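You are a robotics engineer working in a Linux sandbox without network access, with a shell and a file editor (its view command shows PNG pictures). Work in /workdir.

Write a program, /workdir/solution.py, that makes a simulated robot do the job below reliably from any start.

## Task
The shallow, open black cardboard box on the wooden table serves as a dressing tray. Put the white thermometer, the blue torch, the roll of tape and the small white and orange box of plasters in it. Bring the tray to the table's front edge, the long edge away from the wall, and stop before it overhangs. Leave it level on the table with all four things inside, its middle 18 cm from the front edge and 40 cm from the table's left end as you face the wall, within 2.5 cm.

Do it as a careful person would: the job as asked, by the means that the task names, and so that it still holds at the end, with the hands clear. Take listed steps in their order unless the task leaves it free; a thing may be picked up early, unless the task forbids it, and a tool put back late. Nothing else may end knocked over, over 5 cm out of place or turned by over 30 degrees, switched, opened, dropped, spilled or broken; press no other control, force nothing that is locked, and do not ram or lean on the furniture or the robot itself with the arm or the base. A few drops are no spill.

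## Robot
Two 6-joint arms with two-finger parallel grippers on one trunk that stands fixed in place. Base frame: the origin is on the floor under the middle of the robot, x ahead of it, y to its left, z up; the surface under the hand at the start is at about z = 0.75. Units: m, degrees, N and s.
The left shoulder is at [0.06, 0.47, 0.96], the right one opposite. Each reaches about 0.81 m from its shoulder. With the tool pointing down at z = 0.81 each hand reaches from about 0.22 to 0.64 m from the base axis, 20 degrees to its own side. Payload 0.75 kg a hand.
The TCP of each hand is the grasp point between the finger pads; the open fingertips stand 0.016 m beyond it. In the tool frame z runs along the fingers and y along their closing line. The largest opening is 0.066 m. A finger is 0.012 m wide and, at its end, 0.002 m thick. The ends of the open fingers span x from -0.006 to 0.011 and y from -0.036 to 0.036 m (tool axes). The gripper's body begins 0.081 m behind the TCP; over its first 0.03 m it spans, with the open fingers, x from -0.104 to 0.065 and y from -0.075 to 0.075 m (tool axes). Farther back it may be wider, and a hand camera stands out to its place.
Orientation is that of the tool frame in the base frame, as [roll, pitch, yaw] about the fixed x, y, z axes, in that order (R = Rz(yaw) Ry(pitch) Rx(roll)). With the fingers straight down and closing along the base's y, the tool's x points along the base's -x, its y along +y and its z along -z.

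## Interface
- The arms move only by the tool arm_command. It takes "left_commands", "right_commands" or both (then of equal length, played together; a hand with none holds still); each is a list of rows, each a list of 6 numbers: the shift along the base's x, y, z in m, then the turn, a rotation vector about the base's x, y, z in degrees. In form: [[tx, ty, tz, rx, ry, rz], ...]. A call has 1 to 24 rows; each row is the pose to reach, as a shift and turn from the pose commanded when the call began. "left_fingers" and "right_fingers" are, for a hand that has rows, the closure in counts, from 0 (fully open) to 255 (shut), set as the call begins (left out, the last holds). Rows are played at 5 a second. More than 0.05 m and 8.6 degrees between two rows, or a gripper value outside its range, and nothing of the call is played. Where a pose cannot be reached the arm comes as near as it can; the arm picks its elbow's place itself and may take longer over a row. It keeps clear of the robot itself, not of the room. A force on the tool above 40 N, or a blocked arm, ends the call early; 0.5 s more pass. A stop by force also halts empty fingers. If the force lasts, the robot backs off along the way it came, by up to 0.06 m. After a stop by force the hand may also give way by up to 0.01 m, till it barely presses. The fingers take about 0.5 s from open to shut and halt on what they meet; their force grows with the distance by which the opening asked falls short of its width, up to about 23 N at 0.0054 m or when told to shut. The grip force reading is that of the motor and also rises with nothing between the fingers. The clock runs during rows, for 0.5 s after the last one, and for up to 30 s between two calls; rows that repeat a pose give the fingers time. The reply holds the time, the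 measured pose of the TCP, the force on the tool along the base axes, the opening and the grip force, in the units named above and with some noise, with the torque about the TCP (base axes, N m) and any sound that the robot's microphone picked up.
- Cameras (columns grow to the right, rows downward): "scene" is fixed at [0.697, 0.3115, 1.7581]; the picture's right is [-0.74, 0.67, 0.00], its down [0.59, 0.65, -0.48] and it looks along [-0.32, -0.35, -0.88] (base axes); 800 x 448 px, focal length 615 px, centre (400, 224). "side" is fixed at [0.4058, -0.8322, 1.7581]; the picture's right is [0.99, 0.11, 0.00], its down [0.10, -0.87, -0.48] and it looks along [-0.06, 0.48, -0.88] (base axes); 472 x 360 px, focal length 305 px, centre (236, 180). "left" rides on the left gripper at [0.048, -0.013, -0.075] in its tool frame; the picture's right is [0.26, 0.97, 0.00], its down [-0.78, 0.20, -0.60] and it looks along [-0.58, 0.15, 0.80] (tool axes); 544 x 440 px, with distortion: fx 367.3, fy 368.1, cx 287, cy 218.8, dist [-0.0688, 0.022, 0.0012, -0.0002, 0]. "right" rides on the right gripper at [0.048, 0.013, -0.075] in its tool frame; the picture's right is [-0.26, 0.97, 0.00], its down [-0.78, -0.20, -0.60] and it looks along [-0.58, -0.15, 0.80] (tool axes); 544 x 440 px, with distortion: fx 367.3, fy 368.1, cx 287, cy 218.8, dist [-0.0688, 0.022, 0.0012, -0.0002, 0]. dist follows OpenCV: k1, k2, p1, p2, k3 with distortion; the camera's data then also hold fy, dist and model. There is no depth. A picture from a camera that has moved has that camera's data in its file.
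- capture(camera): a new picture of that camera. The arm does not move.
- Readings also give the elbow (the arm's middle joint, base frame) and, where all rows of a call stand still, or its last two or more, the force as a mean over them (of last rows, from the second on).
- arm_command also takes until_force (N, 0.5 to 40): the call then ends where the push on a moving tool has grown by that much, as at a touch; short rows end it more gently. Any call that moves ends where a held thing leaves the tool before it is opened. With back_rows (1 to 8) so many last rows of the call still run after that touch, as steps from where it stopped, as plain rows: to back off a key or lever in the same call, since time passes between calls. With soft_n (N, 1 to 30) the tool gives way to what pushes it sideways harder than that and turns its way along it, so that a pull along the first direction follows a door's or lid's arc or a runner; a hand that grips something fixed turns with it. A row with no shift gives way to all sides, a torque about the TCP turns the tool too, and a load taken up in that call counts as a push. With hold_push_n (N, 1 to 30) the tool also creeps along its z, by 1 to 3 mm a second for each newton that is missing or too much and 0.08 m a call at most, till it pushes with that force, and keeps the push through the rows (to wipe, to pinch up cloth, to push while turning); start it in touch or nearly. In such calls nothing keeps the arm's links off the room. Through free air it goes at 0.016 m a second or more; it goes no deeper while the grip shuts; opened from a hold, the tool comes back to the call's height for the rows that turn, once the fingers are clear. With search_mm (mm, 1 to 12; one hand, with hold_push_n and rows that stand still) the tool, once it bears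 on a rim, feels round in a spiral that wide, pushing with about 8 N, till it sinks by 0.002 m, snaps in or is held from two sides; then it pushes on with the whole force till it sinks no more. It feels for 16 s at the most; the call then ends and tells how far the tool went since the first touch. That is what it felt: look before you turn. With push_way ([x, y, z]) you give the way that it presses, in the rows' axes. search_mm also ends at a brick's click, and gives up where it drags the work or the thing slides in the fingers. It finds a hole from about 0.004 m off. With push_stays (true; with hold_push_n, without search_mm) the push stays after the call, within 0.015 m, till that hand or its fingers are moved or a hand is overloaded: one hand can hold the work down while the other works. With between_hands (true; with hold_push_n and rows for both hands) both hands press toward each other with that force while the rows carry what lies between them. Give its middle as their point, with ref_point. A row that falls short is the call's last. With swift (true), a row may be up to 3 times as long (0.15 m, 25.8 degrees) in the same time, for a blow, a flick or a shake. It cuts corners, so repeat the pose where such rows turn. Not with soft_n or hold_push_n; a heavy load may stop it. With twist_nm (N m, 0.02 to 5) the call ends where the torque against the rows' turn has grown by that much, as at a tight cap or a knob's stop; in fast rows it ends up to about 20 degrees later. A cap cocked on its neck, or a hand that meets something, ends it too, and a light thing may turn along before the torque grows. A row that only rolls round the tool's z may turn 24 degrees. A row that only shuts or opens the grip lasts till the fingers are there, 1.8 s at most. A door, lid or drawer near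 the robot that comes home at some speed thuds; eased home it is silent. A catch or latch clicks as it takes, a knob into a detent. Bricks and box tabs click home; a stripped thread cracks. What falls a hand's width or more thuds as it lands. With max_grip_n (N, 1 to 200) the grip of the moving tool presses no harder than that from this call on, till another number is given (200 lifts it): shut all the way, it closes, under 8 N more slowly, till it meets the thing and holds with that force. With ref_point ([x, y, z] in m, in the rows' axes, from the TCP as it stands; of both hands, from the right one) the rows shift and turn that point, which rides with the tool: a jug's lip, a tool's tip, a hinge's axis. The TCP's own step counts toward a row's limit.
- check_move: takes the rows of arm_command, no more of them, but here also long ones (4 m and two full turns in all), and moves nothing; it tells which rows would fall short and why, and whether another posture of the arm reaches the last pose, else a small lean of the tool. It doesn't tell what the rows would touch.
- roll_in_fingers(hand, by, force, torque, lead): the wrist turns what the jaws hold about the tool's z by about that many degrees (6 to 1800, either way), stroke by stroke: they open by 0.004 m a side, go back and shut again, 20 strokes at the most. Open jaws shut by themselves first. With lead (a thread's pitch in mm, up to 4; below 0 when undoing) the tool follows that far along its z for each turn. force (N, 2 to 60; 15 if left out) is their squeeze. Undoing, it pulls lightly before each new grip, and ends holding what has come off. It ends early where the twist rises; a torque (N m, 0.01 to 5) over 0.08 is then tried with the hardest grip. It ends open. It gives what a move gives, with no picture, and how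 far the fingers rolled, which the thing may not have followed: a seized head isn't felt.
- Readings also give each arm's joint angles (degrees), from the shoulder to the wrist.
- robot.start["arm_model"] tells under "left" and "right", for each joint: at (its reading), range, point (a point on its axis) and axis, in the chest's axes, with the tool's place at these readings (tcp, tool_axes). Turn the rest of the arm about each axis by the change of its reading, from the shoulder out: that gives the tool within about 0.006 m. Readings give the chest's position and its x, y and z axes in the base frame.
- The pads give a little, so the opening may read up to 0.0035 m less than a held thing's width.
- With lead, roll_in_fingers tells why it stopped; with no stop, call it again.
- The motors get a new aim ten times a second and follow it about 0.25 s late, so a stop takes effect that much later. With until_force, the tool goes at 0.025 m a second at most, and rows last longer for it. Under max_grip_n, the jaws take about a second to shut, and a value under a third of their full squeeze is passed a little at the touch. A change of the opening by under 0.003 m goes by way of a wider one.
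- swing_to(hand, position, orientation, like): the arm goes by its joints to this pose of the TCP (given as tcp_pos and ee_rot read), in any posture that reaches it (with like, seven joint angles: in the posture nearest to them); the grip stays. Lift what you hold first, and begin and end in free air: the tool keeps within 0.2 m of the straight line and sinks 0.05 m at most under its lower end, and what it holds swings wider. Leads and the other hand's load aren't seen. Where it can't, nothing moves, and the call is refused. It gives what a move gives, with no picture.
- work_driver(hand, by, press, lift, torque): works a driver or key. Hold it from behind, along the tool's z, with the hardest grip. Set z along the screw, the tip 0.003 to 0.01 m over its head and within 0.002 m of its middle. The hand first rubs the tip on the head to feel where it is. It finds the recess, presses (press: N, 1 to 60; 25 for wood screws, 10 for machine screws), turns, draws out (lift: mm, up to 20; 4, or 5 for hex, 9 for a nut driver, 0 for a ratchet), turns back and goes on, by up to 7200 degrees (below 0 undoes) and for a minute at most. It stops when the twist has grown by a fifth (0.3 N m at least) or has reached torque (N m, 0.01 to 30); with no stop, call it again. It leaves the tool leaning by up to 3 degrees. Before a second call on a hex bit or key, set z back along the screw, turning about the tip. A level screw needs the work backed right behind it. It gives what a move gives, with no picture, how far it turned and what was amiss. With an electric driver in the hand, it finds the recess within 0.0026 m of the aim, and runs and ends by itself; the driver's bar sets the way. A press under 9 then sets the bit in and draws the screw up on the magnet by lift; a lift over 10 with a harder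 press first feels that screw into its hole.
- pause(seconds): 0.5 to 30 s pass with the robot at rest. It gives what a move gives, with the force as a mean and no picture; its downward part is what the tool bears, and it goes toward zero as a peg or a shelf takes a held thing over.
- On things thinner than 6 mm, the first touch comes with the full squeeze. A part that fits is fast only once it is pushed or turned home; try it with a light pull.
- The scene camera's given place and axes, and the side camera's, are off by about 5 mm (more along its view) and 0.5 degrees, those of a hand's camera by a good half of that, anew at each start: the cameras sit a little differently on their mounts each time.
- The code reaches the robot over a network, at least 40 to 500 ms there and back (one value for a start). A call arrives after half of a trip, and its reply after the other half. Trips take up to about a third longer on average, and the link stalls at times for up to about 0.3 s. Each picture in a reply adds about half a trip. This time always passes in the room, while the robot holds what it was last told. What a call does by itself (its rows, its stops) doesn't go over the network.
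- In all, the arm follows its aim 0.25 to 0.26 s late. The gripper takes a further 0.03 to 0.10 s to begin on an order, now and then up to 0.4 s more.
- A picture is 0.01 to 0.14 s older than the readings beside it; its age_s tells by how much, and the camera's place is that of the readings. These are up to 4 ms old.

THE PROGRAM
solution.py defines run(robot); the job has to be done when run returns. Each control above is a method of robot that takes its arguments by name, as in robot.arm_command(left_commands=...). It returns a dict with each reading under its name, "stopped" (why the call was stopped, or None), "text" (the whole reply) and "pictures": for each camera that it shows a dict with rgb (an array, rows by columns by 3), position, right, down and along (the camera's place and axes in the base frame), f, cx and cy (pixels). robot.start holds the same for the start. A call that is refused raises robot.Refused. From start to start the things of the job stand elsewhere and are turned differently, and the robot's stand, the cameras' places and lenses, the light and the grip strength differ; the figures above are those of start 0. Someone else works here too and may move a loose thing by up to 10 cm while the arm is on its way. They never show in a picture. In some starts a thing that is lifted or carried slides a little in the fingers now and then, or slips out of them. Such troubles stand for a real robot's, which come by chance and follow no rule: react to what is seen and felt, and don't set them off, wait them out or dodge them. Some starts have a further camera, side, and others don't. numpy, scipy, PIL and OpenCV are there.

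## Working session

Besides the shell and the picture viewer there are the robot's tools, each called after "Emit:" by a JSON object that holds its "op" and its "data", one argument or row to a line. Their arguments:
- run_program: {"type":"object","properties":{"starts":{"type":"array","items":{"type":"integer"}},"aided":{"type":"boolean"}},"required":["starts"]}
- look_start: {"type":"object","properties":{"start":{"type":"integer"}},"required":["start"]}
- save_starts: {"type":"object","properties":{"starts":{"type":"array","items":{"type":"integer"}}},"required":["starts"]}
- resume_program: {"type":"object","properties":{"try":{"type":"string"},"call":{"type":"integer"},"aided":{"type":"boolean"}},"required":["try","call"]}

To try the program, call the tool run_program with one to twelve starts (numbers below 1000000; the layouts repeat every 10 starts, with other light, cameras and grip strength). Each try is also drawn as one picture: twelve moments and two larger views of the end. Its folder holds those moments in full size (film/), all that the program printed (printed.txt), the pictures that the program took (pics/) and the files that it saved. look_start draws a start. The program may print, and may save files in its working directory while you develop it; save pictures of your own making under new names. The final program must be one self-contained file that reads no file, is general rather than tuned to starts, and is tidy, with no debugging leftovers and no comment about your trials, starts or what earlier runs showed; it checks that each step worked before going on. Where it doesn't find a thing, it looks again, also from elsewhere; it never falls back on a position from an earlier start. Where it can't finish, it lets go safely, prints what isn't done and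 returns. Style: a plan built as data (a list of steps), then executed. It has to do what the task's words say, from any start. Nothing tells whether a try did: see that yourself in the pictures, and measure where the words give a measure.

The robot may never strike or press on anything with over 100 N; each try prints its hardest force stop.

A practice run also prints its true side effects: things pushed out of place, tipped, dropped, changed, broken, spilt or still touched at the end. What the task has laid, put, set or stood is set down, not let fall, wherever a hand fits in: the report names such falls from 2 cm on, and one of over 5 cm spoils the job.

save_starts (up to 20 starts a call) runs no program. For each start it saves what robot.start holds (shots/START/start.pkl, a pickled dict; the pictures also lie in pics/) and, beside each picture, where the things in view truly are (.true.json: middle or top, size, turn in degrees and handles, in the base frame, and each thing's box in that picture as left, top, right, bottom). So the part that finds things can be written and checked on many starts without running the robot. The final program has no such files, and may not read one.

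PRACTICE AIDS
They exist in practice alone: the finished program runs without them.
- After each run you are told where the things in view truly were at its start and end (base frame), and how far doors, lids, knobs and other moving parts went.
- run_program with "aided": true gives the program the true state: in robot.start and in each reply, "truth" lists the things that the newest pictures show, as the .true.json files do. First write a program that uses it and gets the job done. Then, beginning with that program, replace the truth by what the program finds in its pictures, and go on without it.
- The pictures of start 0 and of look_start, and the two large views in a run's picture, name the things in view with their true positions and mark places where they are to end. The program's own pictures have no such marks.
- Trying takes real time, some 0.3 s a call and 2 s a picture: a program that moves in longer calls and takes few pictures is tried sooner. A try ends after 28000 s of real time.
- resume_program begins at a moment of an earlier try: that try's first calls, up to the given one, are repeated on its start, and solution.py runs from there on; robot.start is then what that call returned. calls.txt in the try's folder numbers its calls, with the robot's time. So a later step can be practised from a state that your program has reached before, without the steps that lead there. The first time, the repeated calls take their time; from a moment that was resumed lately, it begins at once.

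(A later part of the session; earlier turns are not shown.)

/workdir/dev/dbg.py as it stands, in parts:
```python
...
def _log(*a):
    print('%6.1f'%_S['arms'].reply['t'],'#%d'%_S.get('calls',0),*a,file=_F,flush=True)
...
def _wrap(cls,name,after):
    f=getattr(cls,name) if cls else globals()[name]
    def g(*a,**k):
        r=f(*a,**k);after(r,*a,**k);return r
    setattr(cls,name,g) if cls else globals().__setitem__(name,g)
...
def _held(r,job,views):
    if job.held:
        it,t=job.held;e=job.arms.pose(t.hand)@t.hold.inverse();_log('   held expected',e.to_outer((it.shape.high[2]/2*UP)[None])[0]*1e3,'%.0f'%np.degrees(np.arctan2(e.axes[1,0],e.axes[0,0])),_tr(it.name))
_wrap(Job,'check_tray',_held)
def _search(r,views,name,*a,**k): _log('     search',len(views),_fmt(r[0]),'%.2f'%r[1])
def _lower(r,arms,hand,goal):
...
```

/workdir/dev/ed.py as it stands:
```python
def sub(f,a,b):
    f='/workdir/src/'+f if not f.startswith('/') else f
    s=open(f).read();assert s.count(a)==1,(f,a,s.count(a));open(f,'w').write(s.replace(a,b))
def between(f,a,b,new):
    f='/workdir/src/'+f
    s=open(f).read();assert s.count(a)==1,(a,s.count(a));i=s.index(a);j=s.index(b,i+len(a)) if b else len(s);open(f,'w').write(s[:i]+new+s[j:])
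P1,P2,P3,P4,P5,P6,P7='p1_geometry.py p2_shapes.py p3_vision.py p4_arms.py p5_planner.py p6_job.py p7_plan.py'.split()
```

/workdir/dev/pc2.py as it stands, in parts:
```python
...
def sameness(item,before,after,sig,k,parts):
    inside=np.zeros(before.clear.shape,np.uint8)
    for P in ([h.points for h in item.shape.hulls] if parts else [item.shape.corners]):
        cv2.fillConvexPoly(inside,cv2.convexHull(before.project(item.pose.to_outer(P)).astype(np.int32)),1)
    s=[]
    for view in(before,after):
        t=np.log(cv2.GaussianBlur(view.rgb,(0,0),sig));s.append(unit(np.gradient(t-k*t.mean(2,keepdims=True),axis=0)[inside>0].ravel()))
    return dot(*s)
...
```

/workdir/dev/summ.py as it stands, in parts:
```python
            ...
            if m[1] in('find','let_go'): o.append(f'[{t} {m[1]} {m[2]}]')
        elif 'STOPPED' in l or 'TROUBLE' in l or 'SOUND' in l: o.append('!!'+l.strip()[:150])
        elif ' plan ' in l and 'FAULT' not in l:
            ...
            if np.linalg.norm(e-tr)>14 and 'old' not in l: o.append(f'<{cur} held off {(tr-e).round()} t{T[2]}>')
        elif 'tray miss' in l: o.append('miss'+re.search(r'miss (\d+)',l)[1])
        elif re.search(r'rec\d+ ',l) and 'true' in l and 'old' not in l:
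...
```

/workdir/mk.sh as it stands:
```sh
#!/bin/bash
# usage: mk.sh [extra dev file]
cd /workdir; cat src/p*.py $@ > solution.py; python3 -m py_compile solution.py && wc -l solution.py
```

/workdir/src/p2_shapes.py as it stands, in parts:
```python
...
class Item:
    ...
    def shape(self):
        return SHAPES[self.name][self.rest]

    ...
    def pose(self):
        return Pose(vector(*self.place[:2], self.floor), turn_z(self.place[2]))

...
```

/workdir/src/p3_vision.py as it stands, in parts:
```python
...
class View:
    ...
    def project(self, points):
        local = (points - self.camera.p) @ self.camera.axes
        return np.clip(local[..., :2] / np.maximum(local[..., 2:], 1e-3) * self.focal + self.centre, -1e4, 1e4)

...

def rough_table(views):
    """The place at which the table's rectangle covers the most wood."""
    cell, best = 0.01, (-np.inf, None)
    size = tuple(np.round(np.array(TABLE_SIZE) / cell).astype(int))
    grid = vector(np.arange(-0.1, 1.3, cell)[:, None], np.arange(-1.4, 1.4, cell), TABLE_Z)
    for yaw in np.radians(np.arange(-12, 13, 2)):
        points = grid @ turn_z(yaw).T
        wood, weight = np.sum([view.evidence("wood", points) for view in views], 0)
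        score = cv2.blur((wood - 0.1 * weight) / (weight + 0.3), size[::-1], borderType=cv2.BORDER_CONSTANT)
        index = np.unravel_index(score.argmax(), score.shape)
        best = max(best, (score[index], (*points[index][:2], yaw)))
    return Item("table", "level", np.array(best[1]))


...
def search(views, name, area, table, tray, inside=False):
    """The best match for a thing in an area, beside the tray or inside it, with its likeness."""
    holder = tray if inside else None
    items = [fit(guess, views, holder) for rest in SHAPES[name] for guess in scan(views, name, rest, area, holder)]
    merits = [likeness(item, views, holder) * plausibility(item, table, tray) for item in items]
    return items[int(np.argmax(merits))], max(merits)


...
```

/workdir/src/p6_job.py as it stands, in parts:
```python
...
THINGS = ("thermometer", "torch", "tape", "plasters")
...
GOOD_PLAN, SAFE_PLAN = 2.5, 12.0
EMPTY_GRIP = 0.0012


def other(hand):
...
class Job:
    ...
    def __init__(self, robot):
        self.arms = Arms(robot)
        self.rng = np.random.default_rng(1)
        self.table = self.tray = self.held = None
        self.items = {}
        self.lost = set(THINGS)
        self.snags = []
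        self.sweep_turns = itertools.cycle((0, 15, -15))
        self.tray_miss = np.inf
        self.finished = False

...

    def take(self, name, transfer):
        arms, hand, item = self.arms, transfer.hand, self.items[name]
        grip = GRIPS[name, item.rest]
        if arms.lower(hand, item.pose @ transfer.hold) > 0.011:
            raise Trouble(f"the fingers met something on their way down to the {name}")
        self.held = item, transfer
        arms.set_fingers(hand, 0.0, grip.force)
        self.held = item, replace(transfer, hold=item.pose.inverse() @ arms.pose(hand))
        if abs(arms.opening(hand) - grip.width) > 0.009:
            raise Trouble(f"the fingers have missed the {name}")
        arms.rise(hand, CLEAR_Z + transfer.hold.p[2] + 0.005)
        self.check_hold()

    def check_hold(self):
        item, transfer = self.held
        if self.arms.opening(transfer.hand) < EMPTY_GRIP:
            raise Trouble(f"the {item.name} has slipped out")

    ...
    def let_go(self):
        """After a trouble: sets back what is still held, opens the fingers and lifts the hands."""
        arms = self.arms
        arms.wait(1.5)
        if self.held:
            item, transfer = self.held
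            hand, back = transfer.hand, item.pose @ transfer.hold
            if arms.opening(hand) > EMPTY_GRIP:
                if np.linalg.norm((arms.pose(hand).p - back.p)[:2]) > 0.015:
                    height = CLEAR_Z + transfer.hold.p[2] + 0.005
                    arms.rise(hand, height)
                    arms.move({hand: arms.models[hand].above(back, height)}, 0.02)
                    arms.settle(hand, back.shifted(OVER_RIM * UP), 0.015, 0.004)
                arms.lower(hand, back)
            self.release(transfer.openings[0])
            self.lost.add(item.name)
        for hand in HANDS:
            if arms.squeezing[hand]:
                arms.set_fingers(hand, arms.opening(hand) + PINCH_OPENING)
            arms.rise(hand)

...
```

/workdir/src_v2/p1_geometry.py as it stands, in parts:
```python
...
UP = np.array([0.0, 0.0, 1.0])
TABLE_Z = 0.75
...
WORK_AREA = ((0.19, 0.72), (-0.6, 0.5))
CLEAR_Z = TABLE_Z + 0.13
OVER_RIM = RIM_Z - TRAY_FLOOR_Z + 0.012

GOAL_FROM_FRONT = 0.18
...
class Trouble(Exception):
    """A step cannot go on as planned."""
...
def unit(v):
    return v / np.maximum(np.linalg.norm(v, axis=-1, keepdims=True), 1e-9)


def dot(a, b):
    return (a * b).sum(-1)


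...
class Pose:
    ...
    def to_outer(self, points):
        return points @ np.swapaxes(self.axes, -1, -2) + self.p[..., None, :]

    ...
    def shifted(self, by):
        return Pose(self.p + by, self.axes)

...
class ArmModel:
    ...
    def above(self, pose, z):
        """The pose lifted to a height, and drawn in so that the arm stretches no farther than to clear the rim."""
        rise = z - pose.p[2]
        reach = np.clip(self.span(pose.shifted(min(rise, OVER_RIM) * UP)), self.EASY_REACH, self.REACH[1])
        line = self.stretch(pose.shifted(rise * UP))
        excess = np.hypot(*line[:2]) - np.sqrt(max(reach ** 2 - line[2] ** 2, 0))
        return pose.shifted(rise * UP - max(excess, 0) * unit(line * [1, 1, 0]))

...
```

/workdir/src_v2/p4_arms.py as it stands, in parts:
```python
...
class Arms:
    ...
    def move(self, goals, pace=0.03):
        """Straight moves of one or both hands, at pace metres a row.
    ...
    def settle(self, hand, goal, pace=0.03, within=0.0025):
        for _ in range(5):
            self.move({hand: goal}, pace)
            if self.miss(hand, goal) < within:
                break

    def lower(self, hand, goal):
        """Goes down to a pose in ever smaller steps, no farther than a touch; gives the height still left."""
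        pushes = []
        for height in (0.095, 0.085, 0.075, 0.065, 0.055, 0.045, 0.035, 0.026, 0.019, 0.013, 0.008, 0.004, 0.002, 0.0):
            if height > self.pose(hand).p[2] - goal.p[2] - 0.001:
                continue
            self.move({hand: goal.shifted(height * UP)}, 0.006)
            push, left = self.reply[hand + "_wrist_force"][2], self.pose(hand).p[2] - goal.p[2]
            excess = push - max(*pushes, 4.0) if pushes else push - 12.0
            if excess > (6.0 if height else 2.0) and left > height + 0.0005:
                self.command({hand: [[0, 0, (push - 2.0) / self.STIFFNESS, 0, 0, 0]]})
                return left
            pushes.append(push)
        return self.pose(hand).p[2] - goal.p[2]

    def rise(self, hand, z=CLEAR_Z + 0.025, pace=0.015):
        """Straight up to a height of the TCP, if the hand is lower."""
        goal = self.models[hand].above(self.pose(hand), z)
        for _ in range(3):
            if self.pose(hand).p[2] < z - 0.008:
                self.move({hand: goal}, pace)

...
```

```bash
cd /workdir/dev; python3 - <<'E'
from ed import *
sub(P3,'''def rough_table(views):''','''def sameness(item, before, after):
    """Up to 1: how alike a gripped thing looks in two views from the hand that holds it, whatever the shade."""
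    inside = np.zeros(before.clear.shape, np.uint8)
    cv2.fillConvexPoly(inside, cv2.convexHull(before.project(item.pose.to_outer(item.shape.corners)).astype(np.int32)), 1)
    slopes = []
    for view in (before, after):
        tones = np.log(cv2.GaussianBlur(view.rgb, (0, 0), 6))
        slopes.append(unit(np.gradient(tones - 0.85 * tones.mean(2, keepdims=True), axis=0)[inside > 0].ravel()))
    return dot(*slopes)


def rough_table(views):''')
sub(P4,"(0.095, 0.085, 0.075, 0.065, 0.055, 0.045, 0.035, 0.026, 0.019, 0.013, 0.008, 0.004, 0.002, 0.0)","(*np.arange(0.125, 0.03, -0.01), 0.026, 0.019, 0.013, 0.008, 0.004, 0.002, 0.0)")
sub(P6,'''        arms.rise(hand, CLEAR_Z + transfer.hold.p[2] + 0.005)
        self.check_hold()
''','''        before = arms.view(hand)
        arms.rise(hand, CLEAR_Z + transfer.hold.p[2] + 0.005)
        self.check_hold()
        if sameness(item, before, arms.view(hand)) < SLID and self.regrips[name] < MOST_REGRIPS:
            self.regrips[name] += 1
            raise Trouble(f"the {name} has slid in the fingers")
''')
sub(P6,'''    def take(self, name, transfer):
''','''    def take(self, name, transfer):
        """Grips and lifts a thing, and sees that it does not hang lower than planned."""
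''')
sub(P6,"item.pose @ transfer.hold) > 0.011:","item.pose @ transfer.hold) > 0.014:")
sub(P6,"EMPTY_GRIP = 0.0012\n","EMPTY_GRIP = 0.0012\nSLID, MOST_REGRIPS = 0.35, 2\n")
sub(P6,"        self.snags = []\n","        self.regrips = dict.fromkeys(THINGS, 0)\n        self.snags = []\n")
sub(P6,'''                    height = CLEAR_Z + transfer.hold.p[2] + 0.005
                    arms.rise(hand, height)
                    arms.move({hand: arms.models[hand].above(back, height)}, 0.02)
                    arms.settle(hand, back.shifted(OVER_RIM * UP), 0.015, 0.004)
''','''                    arms.rise(hand, HANGING_CLEAR_Z)
                    arms.move({hand: arms.models[hand].above(back, HANGING_CLEAR_Z)}, 0.02)
''')
sub(P1,"CLEAR_Z = TABLE_Z + 0.13\n","CLEAR_Z = TABLE_Z + 0.13\nHANGING_CLEAR_Z = CLEAR_Z + 0.1\n")
sub('/workdir/dev/dbg.py',"_wrap(Job,'check_tray',_held)\n","_wrap(Job,'check_tray',_held);_wrap(None,'sameness',lambda r,it,a,b:(_log('   same %.2f'%r,it.name,a.index,b.index),_held(r,_S['job'],0)))\n")
sub('/workdir/dev/summ.py',"        elif 'tray miss' in l:","        elif '   same ' in l:\n            v=float(re.search(r'same (\\S+)',l)[1])\n            if v<.6: o.append(f'<same {v}>')\n        elif 'tray miss' in l:")
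sub('/workdir/dev/summ.py',"o.append('!!'+l.strip()[:150])","o.append('!!'+re.sub(r'a move was stopped.*|; the commanded.*|stopped in |put the | in the tray','',l.strip())[:110])")
E
cd ..; ./mk.sh dev/dbg.py
```

```text
1516 solution.py
```

Emit:
{"op": "run_program", "data": {
  "starts": [47,46,49,105,109,25,24,18,107,51,53,54],
  "aided": true
}}

```text
start 47: the program ran to its end; ended at 712 s after 503 calls; force stops 0; side effects: none; picture: runs/018_start47/film.png
truly, at the start (base frame, m): digital thermometer middle [0.344, -0.143, 0.755], turned 177.0 degrees; shoe box top [0.516, 0.09, 0.754], turned -90.0 degrees; pocket torch middle [0.296, 0.142, 0.767], turned -17.0 degrees; plaster tape roll middle [0.442, -0.259, 0.762], turned 144.0 degrees; box of fabric plasters middle [0.313, 0.026, 0.802], turned 34.0 degrees; black shoe box middle [0.516, 0.09, 0.792], turned -90.0 degrees; table front strip top [0.322, -0.25, 0.75], turned -90.0 degrees; torch switch middle [0.299, 0.141, 0.784], slid to 0.0 (shut 0.0, open 0.008); thermometer button middle [0.398, -0.146, 0.762], slid to -0.0 (shut 0.0, open 0.001); long wrapped bandage middle [0.516, -0.266, 0.762]; red latch middle [0.71, -0.113, 0.848], turned to 0.0 degrees (shut 0.0, open 70.0); torn foil wrapper middle [0.612, -0.319, 0.753]; torn paper sleeve middle [0.641, -0.286, 0.754]
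truly, at the end (base frame, m): digital thermometer middle [0.365, 0.0, 0.759], turned -88.0 degrees; shoe box top [0.375, -0.049, 0.754], turned -89.0 degrees; pocket torch middle [0.402, -0.025, 0.771], turned -87.0 degrees; plaster tape roll middle [0.366, -0.096, 0.766], turned 100.0 degrees; box of fabric plasters middle [0.361, -0.135, 0.806], turned 161.0 degrees; black shoe box middle [0.375, -0.049, 0.792], turned -89.0 degrees; table front strip top [0.322, -0.25, 0.75], turned -90.0 degrees; long wrapped bandage middle [0.516, -0.266, 0.762]; torch switch middle [0.385, -0.029, 0.77], slid to -0.0 (shut 0.0, open 0.008)
truly, parts that move: torch switch slides from 0 (shut) to 8 (open) mm: 0 at the start, 0 to 0 on the way, -0 at the end; thermometer button slides from 0 (shut) to 1 (open) mm: -0 at the start, -0 to -0 on the way, -0 at the end; red latch turns from 0 (shut) to 70 (open) degrees: 0 at the start, 0 to 0 on the way, 0 at the end; clear case lid turns from 0 (shut) to 95 (open) degrees: -0 at the start, -0 to -0 on the way, -0 at the end; first-aid box lid turns from 0 (shut) to 90 (open) degrees: -0 at the start, -0 to -0 on the way, -0 at the end; red carry handle turns from 0 (shut) to 90 (open) degrees: -0 at the start, -0 to -0 on the way, -0 at the end
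put the plasters in the tray: the plasters has slid in the fingers
Done: all four things are in the tray, and the tray is at its place.

start 46: the program ran to its end; ended at 533 s after 354 calls; force stops 0; side effects: none; picture: runs/018_start46/film.png
truly, at the start (base frame, m): digital thermometer middle [0.275, -0.286, 0.755], turned -74.0 degrees; shoe box top [0.532, 0.069, 0.754], turned -90.0 degrees; pocket torch middle [0.397, 0.334, 0.767], turned -49.0 degrees; plaster tape roll middle [0.342, -0.053, 0.762], turned -61.0 degrees; box of fabric plasters middle [0.39, 0.101, 0.802], turned -37.0 degrees; black shoe box middle [0.532, 0.069, 0.792], turned -90.0 degrees; table front strip top [0.322, -0.15, 0.75], turned -90.0 degrees; torch switch middle [0.399, 0.332, 0.784], slid to 0.0 (shut 0.0, open 0.008); thermometer button middle [0.26, -0.235, 0.762], slid to -0.0 (shut 0.0, open 0.001); long wrapped bandage middle [0.516, -0.166, 0.762]; torn foil wrapper middle [0.612, -0.219, 0.753]; paper scrap middle [0.578, -0.283, 0.754]; torn paper sleeve middle [0.641, -0.186, 0.754]; red latch middle [0.71, -0.013, 0.848], turned to 0.0 degrees (shut 0.0, open 70.0); long gauze roll middle [0.668, 0.19, 0.763]
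truly, at the end (base frame, m): digital thermometer middle [0.376, 0.101, 0.759], turned -85.0 degrees; shoe box top [0.376, 0.052, 0.754], turned -91.0 degrees; pocket torch middle [0.375, 0.015, 0.771], turned 1.0 degrees; plaster tape roll middle [0.419, 0.105, 0.766], turned 8.0 degrees; box of fabric plasters middle [0.347, 0.116, 0.806], turned -87.0 degrees; black shoe box middle [0.376, 0.052, 0.792], turned -91.0 degrees; table front strip top [0.322, -0.15, 0.75], turned -90.0 degrees; long wrapped bandage middle [0.516, -0.166, 0.762]; clear case lid middle [0.56, -0.398, 0.778], turned to -0.0 degrees (shut 0.0, open 95.0); torch switch middle [0.377, 0.014, 0.788], slid to 0.0 (shut 0.0, open 0.008); alcohol swab sachet middle [0.546, -0.423, 0.756]; clear plastic case middle [0.559, -0.398, 0.761], turned -118.0 degrees; paper scrap middle [0.578, -0.283, 0.754]; iodine swab sachet middle [0.57, -0.381, 0.758]
truly, parts that move: torch switch slides from 0 (shut) to 8 (open) mm: 0 at the start, 0 to 0 on the way, 0 at the end; thermometer button slides from 0 (shut) to 1 (open) mm: -0 at the start, -0 to -0 on the way, -0 at the end; red latch turns from 0 (shut) to 70 (open) degrees: 0 at the start, 0 to 0 on the way, 0 at the end; clear case lid turns from 0 (shut) to 95 (open) degrees: -0 at the start, -0 to -0 on the way, -0 at the end; first-aid box lid turns from 0 (shut) to 90 (open) degrees: -0 at the start, -0 to -0 on the way, -0 at the end; red carry handle turns from 0 (shut) to 90 (open) degrees: -0 at the start, -0 to -0 on the way, -0 at the end
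Done: all four things are in the tray, and the tray is at its place.

start 49: the program ran to its end; ended at 614 s after 421 calls; force stops 0; side effects: none; picture: runs/018_start49/film.png
truly, at the start (base frame, m): digital thermometer middle [0.227, -0.346, 0.755], turned -114.0 degrees; shoe box top [0.501, -0.013, 0.754], turned -90.0 degrees; pocket torch middle [0.3, 0.24, 0.767], turned 38.0 degrees; plaster tape roll middle [0.43, -0.351, 0.762], turned -177.0 degrees; box of fabric plasters middle [0.211, -0.023, 0.802], turned 88.0 degrees; black shoe box middle [0.501, -0.013, 0.792], turned -90.0 degrees; table front strip top [0.322, -0.3, 0.75], turned -90.0 degrees; long wrapped bandage middle [0.516, -0.316, 0.762]; paper scrap middle [0.578, -0.433, 0.754]; torn foil wrapper middle [0.612, -0.369, 0.753]; torch switch middle [0.302, 0.242, 0.784], slid to 0.0 (shut 0.0, open 0.008); clear case lid middle [0.559, -0.548, 0.778], turned to -0.0 degrees (shut 0.0, open 95.0); torn paper sleeve middle [0.641, -0.336, 0.754]; iodine swab sachet middle [0.57, -0.531, 0.758]; alcohol swab sachet middle [0.575, -0.525, 0.756]; clear plastic case middle [0.559, -0.548, 0.761], turned -118.0 degrees
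truly, at the end (base frame, m): digital thermometer middle [0.364, -0.132, 0.759], turned 96.0 degrees; shoe box top [0.373, -0.098, 0.754], turned -90.0 degrees; pocket torch middle [0.391, -0.051, 0.771], turned 108.0 degrees; plaster tape roll middle [0.408, -0.157, 0.766], turned 36.0 degrees; box of fabric plasters middle [0.343, -0.178, 0.806], turned 95.0 degrees; black shoe box middle [0.373, -0.098, 0.792], turned -90.0 degrees; table front strip top [0.322, -0.3, 0.75], turned -90.0 degrees; long wrapped bandage middle [0.516, -0.316, 0.762]
truly, parts that move: torch switch slides from 0 (shut) to 8 (open) mm: 0 at the start, 0 to 0 on the way, -0 at the end; clear case lid turns from 0 (shut) to 95 (open) degrees: -0 at the start, -0 to -0 on the way, -0 at the end; red latch turns from 0 (shut) to 70 (open) degrees: 0 at the start, 0 to 0 on the way, 0 at the end; thermometer button slides from 0 (shut) to 1 (open) mm: -0 at the start, -0 to -0 on the way, -0 at the end; first-aid box lid turns from 0 (shut) to 90 (open) degrees: -0 at the start, -0 to -0 on the way, -0 at the end; red carry handle turns from 0 (shut) to 90 (open) degrees: -0 at the start, -0 to -0 on the way, -0 at the end
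find the plasters: the plasters is nowhere to be seen
find the plasters: the plasters is nowhere to be seen
Done: all four things are in the tray, and the tray is at its place.

start 105: the program ran to its end; ended at 476 s after 380 calls; force stops 0; side effects: none; picture: runs/018_start105/film.png
truly, at the start (base frame, m): digital thermometer middle [0.279, -0.281, 0.755], turned 131.0 degrees; shoe box top [0.489, 0.065, 0.754], turned -90.0 degrees; pocket torch middle [0.32, 0.071, 0.767], turned 17.0 degrees; plaster tape roll middle [0.388, -0.193, 0.762], turned 130.0 degrees; box of fabric plasters middle [0.406, -0.116, 0.802], turned -94.0 degrees; black shoe box middle [0.489, 0.065, 0.792], turned -90.0 degrees; table front strip top [0.322, -0.25, 0.75], turned -90.0 degrees; torch switch middle [0.322, 0.071, 0.784], slid to 0.0 (shut 0.0, open 0.008); thermometer button middle [0.315, -0.321, 0.762], slid to -0.0 (shut 0.0, open 0.001); long wrapped bandage middle [0.516, -0.266, 0.762]; red latch middle [0.71, -0.113, 0.848], turned to 0.0 degrees (shut 0.0, open 70.0); torn foil wrapper middle [0.612, -0.319, 0.753]; long gauze roll middle [0.668, 0.09, 0.763]; paper scrap middle [0.578, -0.383, 0.754]; torn paper sleeve middle [0.641, -0.286, 0.754]
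truly, at the end (base frame, m): digital thermometer middle [0.368, 0.014, 0.759], turned 134.0 degrees; shoe box top [0.374, -0.047, 0.754], turned -89.0 degrees; pocket torch middle [0.381, -0.068, 0.771], turned 129.0 degrees; plaster tape roll middle [0.422, 0.019, 0.766], turned -8.0 degrees; box of fabric plasters middle [0.357, -0.126, 0.806], turned -91.0 degrees; black shoe box middle [0.374, -0.047, 0.792], turned -89.0 degrees; table front strip top [0.322, -0.25, 0.75], turned -90.0 degrees; torch switch middle [0.38, -0.066, 0.788], slid to -0.0 (shut 0.0, open 0.008); long wrapped bandage middle [0.516, -0.266, 0.762]
truly, parts that move: torch switch slides from 0 (shut) to 8 (open) mm: 0 at the start, 0 to 0 on the way, -0 at the end; thermometer button slides from 0 (shut) to 1 (open) mm: -0 at the start, -0 to -0 on the way, -0 at the end; red latch turns from 0 (shut) to 70 (open) degrees: 0 at the start, 0 to 0 on the way, 0 at the end; clear case lid turns from 0 (shut) to 95 (open) degrees: -0 at the start, -0 to -0 on the way, -0 at the end; carton flap turns from 0 (shut) to 88 (open) degrees: -0 at the start, -0 to -0 on the way, -0 at the end; first-aid box lid turns from 0 (shut) to 90 (open) degrees: -0 at the start, -0 to -0 on the way, -0 at the end; red carry handle turns from 0 (shut) to 90 (open) degrees: -0 at the start, -0 to -0 on the way, -0 at the end
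Done: all four things are in the tray, and the tray is at its place.

start 109: the program ran to its end; ended at 396 s after 271 calls; force stops 0; side effects: none; picture: runs/018_start109/film.png
truly, at the start (base frame, m): digital thermometer middle [0.227, -0.346, 0.755], turned -114.0 degrees; shoe box top [0.501, -0.013, 0.754], turned -90.0 degrees; pocket torch middle [0.3, 0.24, 0.767], turned 38.0 degrees; plaster tape roll middle [0.43, -0.351, 0.762], turned -177.0 degrees; box of fabric plasters middle [0.211, -0.023, 0.802], turned 88.0 degrees; black shoe box middle [0.501, -0.013, 0.792], turned -90.0 degrees; table front strip top [0.322, -0.3, 0.75], turned -90.0 degrees; torch switch middle [0.302, 0.242, 0.784], slid to 0.0 (shut 0.0, open 0.008); long wrapped bandage middle [0.516, -0.316, 0.762]; long gauze roll middle [0.668, 0.04, 0.763]
truly, at the end (base frame, m): digital thermometer middle [0.369, -0.129, 0.759], turned 90.0 degrees; shoe box top [0.373, -0.098, 0.754], turned -89.0 degrees; pocket torch middle [0.371, -0.042, 0.771], turned 2.0 degrees; plaster tape roll middle [0.405, -0.145, 0.766], turned 105.0 degrees; box of fabric plasters middle [0.342, -0.179, 0.806], turned 90.0 degrees; black shoe box middle [0.373, -0.098, 0.792], turned -89.0 degrees; table front strip top [0.322, -0.3, 0.75], turned -90.0 degrees; long wrapped bandage middle [0.516, -0.316, 0.762]; torch switch middle [0.373, -0.041, 0.788], slid to -0.0 (shut 0.0, open 0.008)
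truly, parts that move: torch switch slides from 0 (shut) to 8 (open) mm: 0 at the start, 0 to 0 on the way, -0 at the end; red latch turns from 0 (shut) to 70 (open) degrees: 0 at the start, 0 to 0 on the way, 0 at the end; thermometer button slides from 0 (shut) to 1 (open) mm: -0 at the start, -0 to -0 on the way, -0 at the end; clear case lid turns from 0 (shut) to 95 (open) degrees: -0 at the start, -0 to -0 on the way, -0 at the end; first-aid box lid turns from 0 (shut) to 90 (open) degrees: -0 at the start, -0 to -0 on the way, -0 at the end; red carry handle turns from 0 (shut) to 90 (open) degrees: -0 at the start, -0 to -0 on the way, -0 at the end
Done: all four things are in the tray, and the tray is at its place.

start 25: the program ran to its end; ended at 576 s after 382 calls; force stops 0; side effects: none; picture: runs/018_start25/film.png
truly, at the start (base frame, m): digital thermometer middle [0.279, -0.281, 0.755], turned 131.0 degrees; shoe box top [0.489, 0.065, 0.754], turned -90.0 degrees; pocket torch middle [0.32, 0.071, 0.767], turned 17.0 degrees; plaster tape roll middle [0.388, -0.193, 0.762], turned 130.0 degrees; box of fabric plasters middle [0.406, -0.116, 0.802], turned -94.0 degrees; black shoe box middle [0.489, 0.065, 0.792], turned -90.0 degrees; table front strip top [0.322, -0.25, 0.75], turned -90.0 degrees; torch switch middle [0.322, 0.071, 0.784], slid to 0.0 (shut 0.0, open 0.008); thermometer button middle [0.315, -0.321, 0.762], slid to -0.0 (shut 0.0, open 0.001); long wrapped bandage middle [0.516, -0.266, 0.762]; torn foil wrapper middle [0.612, -0.319, 0.753]; paper scrap middle [0.578, -0.383, 0.754]; torn paper sleeve middle [0.641, -0.286, 0.754]; red latch middle [0.71, -0.113, 0.848], turned to 0.0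 degrees (shut 0.0, open 70.0); clear case lid middle [0.559, -0.498, 0.778], turned to -0.0 degrees (shut 0.0, open 95.0); iodine swab sachet middle [0.57, -0.481, 0.758]
truly, at the end (base frame, m): digital thermometer middle [0.369, 0.02, 0.759], turned 133.0 degrees; shoe box top [0.375, -0.045, 0.754], turned -90.0 degrees; pocket torch middle [0.378, -0.065, 0.771], turned 129.0 degrees; plaster tape roll middle [0.42, 0.016, 0.766], turned -167.0 degrees; box of fabric plasters middle [0.357, -0.124, 0.806], turned -89.0 degrees; black shoe box middle [0.375, -0.045, 0.792], turned -90.0 degrees; table front strip top [0.322, -0.25, 0.75], turned -90.0 degrees; torch switch middle [0.377, -0.062, 0.788], slid to 0.0 (shut 0.0, open 0.008); long wrapped bandage middle [0.516, -0.266, 0.762]
truly, parts that move: torch switch slides from 0 (shut) to 8 (open) mm: 0 at the start, 0 to 0 on the way, 0 at the end; thermometer button slides from 0 (shut) to 1 (open) mm: -0 at the start, -0 to -0 on the way, -0 at the end; red latch turns from 0 (shut) to 70 (open) degrees: 0 at the start, 0 to 0 on the way, 0 at the end; clear case lid turns from 0 (shut) to 95 (open) degrees: -0 at the start, -0 to -0 on the way, -0 at the end; first-aid box lid turns from 0 (shut) to 90 (open) degrees: -0 at the start, -0 to -0 on the way, -0 at the end; red carry handle turns from 0 (shut) to 90 (open) degrees: -0 at the start, -0 to -0 on the way, -0 at the end
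Done: all four things are in the tray, and the tray is at its place.

start 24: the program ran to its end; ended at 405 s after 273 calls; force stops 0; side effects: none; picture: runs/018_start24/film.png
truly, at the start (base frame, m): digital thermometer middle [0.365, -0.127, 0.755], turned -11.0 degrees; shoe box top [0.52, 0.006, 0.754], turned -90.0 degrees; pocket torch middle [0.478, 0.215, 0.767], turned 59.0 degrees; plaster tape roll middle [0.484, -0.325, 0.762], turned 111.0 degrees; box of fabric plasters middle [0.289, -0.033, 0.802], turned -163.0 degrees; black shoe box middle [0.52, 0.006, 0.792], turned -90.0 degrees; table front strip top [0.372, -0.25, 0.75], turned -90.0 degrees; torch switch middle [0.479, 0.217, 0.784], slid to 0.0 (shut 0.0, open 0.008); thermometer button middle [0.313, -0.116, 0.762], slid to -0.0 (shut 0.0, open 0.001); long wrapped bandage middle [0.566, -0.266, 0.762]; long gauze roll middle [0.718, 0.09, 0.763]
truly, at the end (base frame, m): digital thermometer middle [0.433, -0.105, 0.759], turned -117.0 degrees; shoe box top [0.425, -0.045, 0.754], turned -90.0 degrees; pocket torch middle [0.431, 0.008, 0.771], turned 180.0 degrees; plaster tape roll middle [0.413, -0.058, 0.766], turned -97.0 degrees; box of fabric plasters middle [0.456, -0.112, 0.806], turned -122.0 degrees; black shoe box middle [0.425, -0.045, 0.792], turned -90.0 degrees; table front strip top [0.372, -0.25, 0.75], turned -90.0 degrees; long wrapped bandage middle [0.566, -0.266, 0.762]; torch switch middle [0.428, 0.008, 0.788], slid to -0.0 (shut 0.0, open 0.008)
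truly, parts that move: torch switch slides from 0 (shut) to 8 (open) mm: 0 at the start, 0 to 0 on the way, -0 at the end; thermometer button slides from 0 (shut) to 1 (open) mm: -0 at the start, -0 to -0 on the way, -0 at the end; clear case lid turns from 0 (shut) to 95 (open) degrees: -0 at the start, -0 to -0 on the way, -0 at the end; red latch turns from 0 (shut) to 70 (open) degrees: 0 at the start, 0 to 0 on the way, 0 at the end; first-aid box lid turns from 0 (shut) to 90 (open) degrees: -0 at the start, -0 to -0 on the way, -0 at the end; red carry handle turns from 0 (shut) to 90 (open) degrees: -0 at the start, -0 to -0 on the way, -0 at the end
Done: all four things are in the tray, and the tray is at its place.

start 18: the program ran to its end; ended at 671 s after 528 calls; force stops 0; side effects: none; picture: runs/018_start18/film.png
truly, at the start (base frame, m): digital thermometer middle [0.287, -0.335, 0.755], turned 85.0 degrees; shoe box top [0.485, 0.09, 0.754], turned -90.0 degrees; pocket torch middle [0.273, 0.341, 0.767], turned 128.0 degrees; plaster tape roll middle [0.375, -0.293, 0.762], turned -126.0 degrees; box of fabric plasters middle [0.35, -0.124, 0.802], turned 87.0 degrees; black shoe box middle [0.485, 0.09, 0.792], turned -90.0 degrees; table front strip top [0.272, -0.2, 0.75], turned -90.0 degrees; long gauze roll middle [0.619, 0.14, 0.763]; short gauze roll middle [0.652, 0.092, 0.764]; long wrapped bandage middle [0.466, -0.216, 0.762]; red latch middle [0.66, -0.063, 0.848], turned to 0.0 degrees (shut 0.0, open 70.0); thermometer button middle [0.283, -0.388, 0.762], slid to -0.0 (shut 0.0, open 0.001); lift-out tray middle [0.754, -0.006, 0.831], turned -89.0 degrees; first-aid box lid middle [0.754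, -0.061, 0.88], turned to -0.0 degrees (shut 0.0, open 90.0)
truly, at the end (base frame, m): digital thermometer middle [0.319, 0.07, 0.759], turned 137.0 degrees; shoe box top [0.326, 0.004, 0.754], turned -90.0 degrees; pocket torch middle [0.333, -0.035, 0.771], turned -80.0 degrees; plaster tape roll middle [0.285, 0.044, 0.766], turned -105.0 degrees; box of fabric plasters middle [0.299, -0.074, 0.806], turned 91.0 degrees; black shoe box middle [0.326, 0.004, 0.792], turned -90.0 degrees; table front strip top [0.272, -0.2, 0.75], turned -90.0 degrees; long wrapped bandage middle [0.466, -0.216, 0.762]; torch switch middle [0.333, -0.038, 0.788], slid to 0.0 (shut 0.0, open 0.008); clear case lid middle [0.509, -0.448, 0.778], turned to -0.0 degrees (shut 0.0, open 95.0); paper scrap middle [0.528, -0.333, 0.754]; thermometer button middle [0.358, 0.033, 0.766], slid to -0.0 (shut 0.0, open 0.001); iodine swab sachet middle [0.52, -0.431, 0.758]; clear plastic case middle [0.509, -0.448, 0.761], turned -118.0 degrees; alcohol swab sachet middle [0.496, -0.473, 0.756]; alcohol swab sachet middle [0.525, -0.425, 0.756]
truly, parts that move: red latch turns from 0 (shut) to 70 (open) degrees: 0 at the start, 0 to 0 on the way, 0 at the end; thermometer button slides from 0 (shut) to 1 (open) mm: -0 at the start, -0 to -0 on the way, -0 at the end; first-aid box lid turns from 0 (shut) to 90 (open) degrees: -0 at the start, -0 to -0 on the way, -0 at the end; clear case lid turns from 0 (shut) to 95 (open) degrees: -0 at the start, -0 to -0 on the way, -0 at the end; torch switch slides from 0 (shut) to 8 (open) mm: 0 at the start, 0 to 0 on the way, 0 at the end; red carry handle turns from 0 (shut) to 90 (open) degrees: -0 at the start, -0 to -0 on the way, -0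 at the end
put the torch in the tray: the torch has slid in the fingers
put the plasters in the tray: the plasters has slid in the fingers
Done: all four things are in the tray, and the tray is at its place.

start 107: the program ran to its end; ended at 621 s after 420 calls; force stops 0; side effects: none; picture: runs/018_start107/film.png
truly, at the start (base frame, m): digital thermometer middle [0.345, -0.143, 0.755], turned 177.0 degrees; shoe box top [0.516, 0.09, 0.754], turned -90.0 degrees; pocket torch middle [0.296, 0.142, 0.767], turned -17.0 degrees; plaster tape roll middle [0.442, -0.259, 0.762], turned 144.0 degrees; box of fabric plasters middle [0.313, 0.026, 0.802], turned 34.0 degrees; black shoe box middle [0.516, 0.09, 0.792], turned -90.0 degrees; table front strip top [0.322, -0.25, 0.75], turned -90.0 degrees; thermometer button middle [0.398, -0.146, 0.762], slid to -0.0 (shut 0.0, open 0.001); torch switch middle [0.298, 0.142, 0.784], slid to 0.0 (shut 0.0, open 0.008); long wrapped bandage middle [0.516, -0.266, 0.762]; red latch middle [0.71, -0.113, 0.848], turned to 0.0 degrees (shut 0.0, open 70.0); torn foil wrapper middle [0.612, -0.319, 0.753]; torn paper sleeve middle [0.641, -0.286, 0.754]
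truly, at the end (base frame, m): digital thermometer middle [0.376, -0.01, 0.76], turned -91.0 degrees; shoe box top [0.372, -0.046, 0.754], turned -90.0 degrees; pocket torch middle [0.377, -0.113, 0.771], turned -179.0 degrees; plaster tape roll middle [0.338, -0.001, 0.766], turned -88.0 degrees; box of fabric plasters middle [0.413, 0.034, 0.806], turned -82.0 degrees; black shoe box middle [0.372, -0.046, 0.792], turned -90.0 degrees; table front strip top [0.322, -0.25, 0.75], turned -90.0 degrees; torch switch middle [0.374, -0.113, 0.788], slid to -0.0 (shut 0.0, open 0.008); long wrapped bandage middle [0.516, -0.266, 0.762]
truly, parts that move: thermometer button slides from 0 (shut) to 1 (open) mm: -0 at the start, -0 to -0 on the way, -0 at the end; torch switch slides from 0 (shut) to 8 (open) mm: 0 at the start, 0 to 0 on the way, -0 at the end; red latch turns from 0 (shut) to 70 (open) degrees: 0 at the start, 0 to 0 on the way, 0 at the end; clear case lid turns from 0 (shut) to 95 (open) degrees: -0 at the start, -0 to -0 on the way, -0 at the end; first-aid box lid turns from 0 (shut) to 90 (open) degrees: -0 at the start, -0 to -0 on the way, -0 at the end; red carry handle turns from 0 (shut) to 90 (open) degrees: -0 at the start, -0 to -0 on the way, -0 at the end
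put the thermometer in the tray: a move was stopped (stopped in row 9 (left hand): the held thing left the tool; the commanded pose is now the measured one)
Done: all four things are in the tray, and the tray is at its place.

start 51: the program ran to its end; ended at 469 s after 332 calls; force stops 0; side effects: none; picture: runs/018_start51/film.png
truly, at the start (base frame, m): digital thermometer middle [0.3, -0.264, 0.755], turned -127.0 degrees; shoe box top [0.474, 0.073, 0.754], turned -90.0 degrees; pocket torch middle [0.404, 0.301, 0.767], turned 135.0 degrees; plaster tape roll middle [0.258, -0.093, 0.762], turned -3.0 degrees; box of fabric plasters middle [0.342, 0.07, 0.802], turned 46.0 degrees; black shoe box middle [0.474, 0.073, 0.792], turned -90.0 degrees; table front strip top [0.272, -0.15, 0.75], turned -90.0 degrees; torch switch middle [0.402, 0.303, 0.784], slid to 0.0 (shut 0.0, open 0.008); thermometer button middle [0.333, -0.221, 0.762], slid to -0.0 (shut 0.0, open 0.001); long wrapped bandage middle [0.466, -0.166, 0.762]; long gauze roll middle [0.618, 0.19, 0.763]; red latch middle [0.66, -0.013, 0.848], turned to 0.0 degrees (shut 0.0, open 70.0); short gauze roll middle [0.652, 0.143, 0.764]
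truly, at the end (base frame, m): digital thermometer middle [0.316, 0.101, 0.759], turned -89.0 degrees; shoe box top [0.332, 0.053, 0.754], turned -90.0 degrees; pocket torch middle [0.356, 0.107, 0.771], turned -89.0 degrees; plaster tape roll middle [0.287, 0.103, 0.766], turned -95.0 degrees; box of fabric plasters middle [0.324, -0.024, 0.806], turned 73.0 degrees; black shoe box middle [0.332, 0.053, 0.792], turned -90.0 degrees; table front strip top [0.272, -0.15, 0.75], turned -90.0 degrees; torch switch middle [0.355, 0.105, 0.788], slid to 0.0 (shut 0.0, open 0.008); long wrapped bandage middle [0.466, -0.166, 0.762]; clear case lid middle [0.51, -0.398, 0.778], turned to -0.0 degrees (shut 0.0, open 95.0); alcohol swab sachet middle [0.496, -0.423, 0.756]; paper scrap middle [0.528, -0.283, 0.754]; clear plastic case middle [0.509, -0.398, 0.761], turned -118.0 degrees; iodine swab sachet middle [0.52, -0.381, 0.758]; alcohol swab sachet middle [0.525, -0.375, 0.756]; torn foil wrapper middle [0.562, -0.219, 0.753]
truly, parts that move: torch switch slides from 0 (shut) to 8 (open) mm: 0 at the start, 0 to 0 on the way, 0 at the end; thermometer button slides from 0 (shut) to 1 (open) mm: -0 at the start, -0 to -0 on the way, -0 at the end; red latch turns from 0 (shut) to 70 (open) degrees: 0 at the start, 0 to 0 on the way, 0 at the end; clear case lid turns from 0 (shut) to 95 (open) degrees: -0 at the start, -0 to -0 on the way, -0 at the end; carton flap turns from 0 (shut) to 88 (open) degrees: -0 at the start, -0 to -0 on the way, -0 at the end; first-aid box lid turns from 0 (shut) to 90 (open) degrees: -0 at the start, -0 to -0 on the way, -0 at the end; red carry handle turns from 0 (shut) to 90 (open) degrees: -0 at the start, -0 to -0 on the way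, -0 at the end
Done: all four things are in the tray, and the tray is at its place.

start 53: the program ran to its end; ended at 391 s after 280 calls; force stops 0; side effects: none; picture: runs/018_start53/film.png
truly, at the start (base frame, m): digital thermometer middle [0.363, -0.321, 0.755], turned 71.0 degrees; shoe box top [0.518, -0.009, 0.754], turned -90.0 degrees; pocket torch middle [0.365, 0.244, 0.767], turned -86.0 degrees; plaster tape roll middle [0.399, -0.089, 0.762], turned 48.0 degrees; box of fabric plasters middle [0.268, 0.045, 0.802], turned -29.0 degrees; black shoe box middle [0.518, -0.009, 0.792], turned -90.0 degrees; table front strip top [0.322, -0.25, 0.75], turned -90.0 degrees; torch switch middle [0.365, 0.241, 0.784], slid to 0.0 (shut 0.0, open 0.008); long wrapped bandage middle [0.516, -0.266, 0.762]; thermometer button middle [0.345, -0.371, 0.762], slid to -0.0 (shut 0.0, open 0.001); torn foil wrapper middle [0.612, -0.319, 0.753]; paper scrap middle [0.578, -0.383, 0.754]; red latch middle [0.71, -0.113, 0.848], turned to 0.0 degrees (shut 0.0, open 70.0); torn paper sleeve middle [0.641, -0.286, 0.754]; long gauze roll middle [0.668, 0.09, 0.763]; clear case lid middle [0.56, -0.498, 0.778], turned to -0.0 degrees (shut 0.0, open 95.0)
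truly, at the end (base frame, m): digital thermometer middle [0.357, -0.095, 0.759], turned 90.0 degrees; shoe box top [0.371, -0.048, 0.754], turned -90.0 degrees; pocket torch middle [0.387, -0.003, 0.771], turned -55.0 degrees; plaster tape roll middle [0.396, -0.091, 0.766], turned 87.0 degrees; box of fabric plasters middle [0.407, 0.036, 0.806], turned -55.0 degrees; black shoe box middle [0.371, -0.048, 0.792], turned -90.0 degrees; table front strip top [0.322, -0.25, 0.75], turned -90.0 degrees; long wrapped bandage middle [0.516, -0.266, 0.762]; torch switch middle [0.388, -0.005, 0.788], slid to -0.0 (shut 0.0, open 0.008)
truly, parts that move: torch switch slides from 0 (shut) to 8 (open) mm: 0 at the start, 0 to 0 on the way, -0 at the end; thermometer button slides from 0 (shut) to 1 (open) mm: -0 at the start, -0 to -0 on the way, -0 at the end; red latch turns from 0 (shut) to 70 (open) degrees: 0 at the start, 0 to 0 on the way, 0 at the end; clear case lid turns from 0 (shut) to 95 (open) degrees: -0 at the start, -0 to -0 on the way, -0 at the end; first-aid box lid turns from 0 (shut) to 90 (open) degrees: -0 at the start, -0 to -0 on the way, -0 at the end; red carry handle turns from 0 (shut) to 90 (open) degrees: -0 at the start, -0 to -0 on the way, -0 at the end
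Done: all four things are in the tray, and the tray is at its place.

start 54: the program ran to its end; ended at 357 s after 272 calls; force stops 0; side effects: none; picture: runs/018_start54/film.png
truly, at the start (base frame, m): digital thermometer middle [0.365, -0.127, 0.755], turned -11.0 degrees; shoe box top [0.52, 0.006, 0.754], turned -90.0 degrees; pocket torch middle [0.478, 0.215, 0.767], turned 59.0 degrees; plaster tape roll middle [0.484, -0.325, 0.762], turned 111.0 degrees; box of fabric plasters middle [0.289, -0.033, 0.802], turned -163.0 degrees; black shoe box middle [0.52, 0.006, 0.792], turned -90.0 degrees; table front strip top [0.372, -0.25, 0.75], turned -90.0 degrees; thermometer button middle [0.313, -0.116, 0.762], slid to -0.0 (shut 0.0, open 0.001); torch switch middle [0.479, 0.217, 0.784], slid to 0.0 (shut 0.0, open 0.008)
truly, at the end (base frame, m): digital thermometer middle [0.426, -0.106, 0.759], turned -124.0 degrees; shoe box top [0.425, -0.048, 0.754], turned -90.0 degrees; pocket torch middle [0.424, 0.005, 0.771], turned -94.0 degrees; plaster tape roll middle [0.397, -0.082, 0.766], turned 23.0 degrees; box of fabric plasters middle [0.457, -0.114, 0.806], turned -123.0 degrees; black shoe box middle [0.425, -0.048, 0.792], turned -90.0 degrees; table front strip top [0.372, -0.25, 0.75], turned -90.0 degrees; torch switch middle [0.423, 0.003, 0.788], slid to -0.0 (shut 0.0, open 0.008); long wrapped bandage middle [0.566, -0.266, 0.762]
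truly, parts that move: thermometer button slides from 0 (shut) to 1 (open) mm: -0 at the start, -0 to -0 on the way, -0 at the end; torch switch slides from 0 (shut) to 8 (open) mm: 0 at the start, 0 to 0 on the way, -0 at the end; clear case lid turns from 0 (shut) to 95 (open) degrees: -0 at the start, -0 to -0 on the way, -0 at the end; red latch turns from 0 (shut) to 70 (open) degrees: 0 at the start, 0 to 0 on the way, 0 at the end; first-aid box lid turns from 0 (shut) to 90 (open) degrees: -0 at the start, -0 to -0 on the way, -0 at the end; red carry handle turns from 0 (shut) to 90 (open) degrees: -0 at the start, -0 to -0 on the way, -0 at the end; carton flap turns from 0 (shut) to 88 (open) degrees: -0 at the start, -0 to -0 on the way, -0 at the end
Done: all four things are in the tray, and the tray is at its place.
```

```bash
cd /workdir; ls; wc -l src/*.py; python3 dev/summ.py '018_*' 2>&1 | head -150
```

```text
__pycache__
camerr.py
col.py
dev
m0.png
m1.png
mk.sh
mont.py
pics
runs
shots
solution.py
src
src_v1
src_v2
start0
tr.py
z.py
  219 src/p1_geometry.py
  155 src/p2_shapes.py
  319 src/p3_vision.py
  115 src/p4_arms.py
  185 src/p5_planner.py
  397 src/p6_job.py
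   50 src/p7_plan.py
 1440 total
start105 theRr0.1 theL0.3 torL1.2 tapRr0.0 tapL0.8 plaR1.0 miss160 miss3
start107 theRr0.7 theL1.5 !!137.4 #94 STOPPED row 9 (left hand): the held thing left the tool !!141.2 #94 TROUBLE thermometer  [141.2 let_go ] [147.4 find thermometer] theL3.9 torL3.3 tapRr1.2 tapL0.7 <same 0.42> plaL1.6 miss197 miss3
start109 theR1.9 torL2.2 tapR1.1 plaR6.3 miss153 miss2
start18 theRr0.0 theL0.2 torL1.0 <same 0.16> <take:torch held off [  4.  -8. -20.] t56> !!184.6 #146 TROUBLE torch the torch has slid in the fingers [184.6 let_go ] <let_: left 9.8> [206.4 find torch] torL0.9 tapRr0.0 tapL0.8 plaR1.4 <same 0.31> !!498.5 #390 TROUBLE plasters the plasters has slid in the fingers [498.5 let_go ] [522.2 find plasters] plaR1.4 miss178 miss4
start24 theR2.2 torL1.6 tapR3.4 <same 0.52> plaR1.1 miss110 <meas: left -3.2> miss2
start25 theRr0.1 theL0.2 torL1.1 tapRr0.0 tapL1.2 plaR1.0 miss161 miss2
start46 theRr0.0 <take:therm left 8.3> theL0.4 torL3.4 <rec12 torch moved 56> <rec12 torch lyin err 51 m0.01> torL3.1 <rec14 torch moved 56> torL3.4 tapL0.7 plaL1.4 miss160 miss2
start47 theRr0.7 theL1.6 torL2.4 <rec12 torch moved 51> <rec12 torch lyin err 51 m0.00> torL2.7 <rec14 torch moved 51> torL2.6 tapRr1.2 tapL2.1 [377.7 find tape] tapL2.3 plaL1.7 <same -0.11> !!530.0 #366 TROUBLE plasters the plasters has slid in the fingers [530.0 let_go ] [556.0 find plasters] plaL1.7 miss196 miss3
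start49 [21.7 find torch] [47.2 find plasters] !!104.5 #70 TROUBLE find the plasters the plasters is nowhere to be seen [104.5 let_go ] [117.1 find plasters] !!171.7 #111 TROUBLE find the plasters the plasters is nowhere to be seen [171.7 let_go ] theR2.0 torL1.4 <rec14 torch moved 64> <rec14 torch lyin err 64 m0.00> torL1.2 <rec16 torch moved 64> torL1.7 tapR1.2 [413.5 find plasters] plaR6.7 miss152 miss2
start51 theRr0.1 theL0.2 torL2.0 tapL1.2 plaR0.8 <same 0.49> miss144 miss1
start53 theR0.8 <set_:therm left -3.7> torL1.8 tapR1.6 <set_:tape left -4.1> plaL1.7 <same 0.55> miss150 miss4
start54 theR2.1 torL1.6 tapR3.7 plaR1.0 miss110 miss1
```

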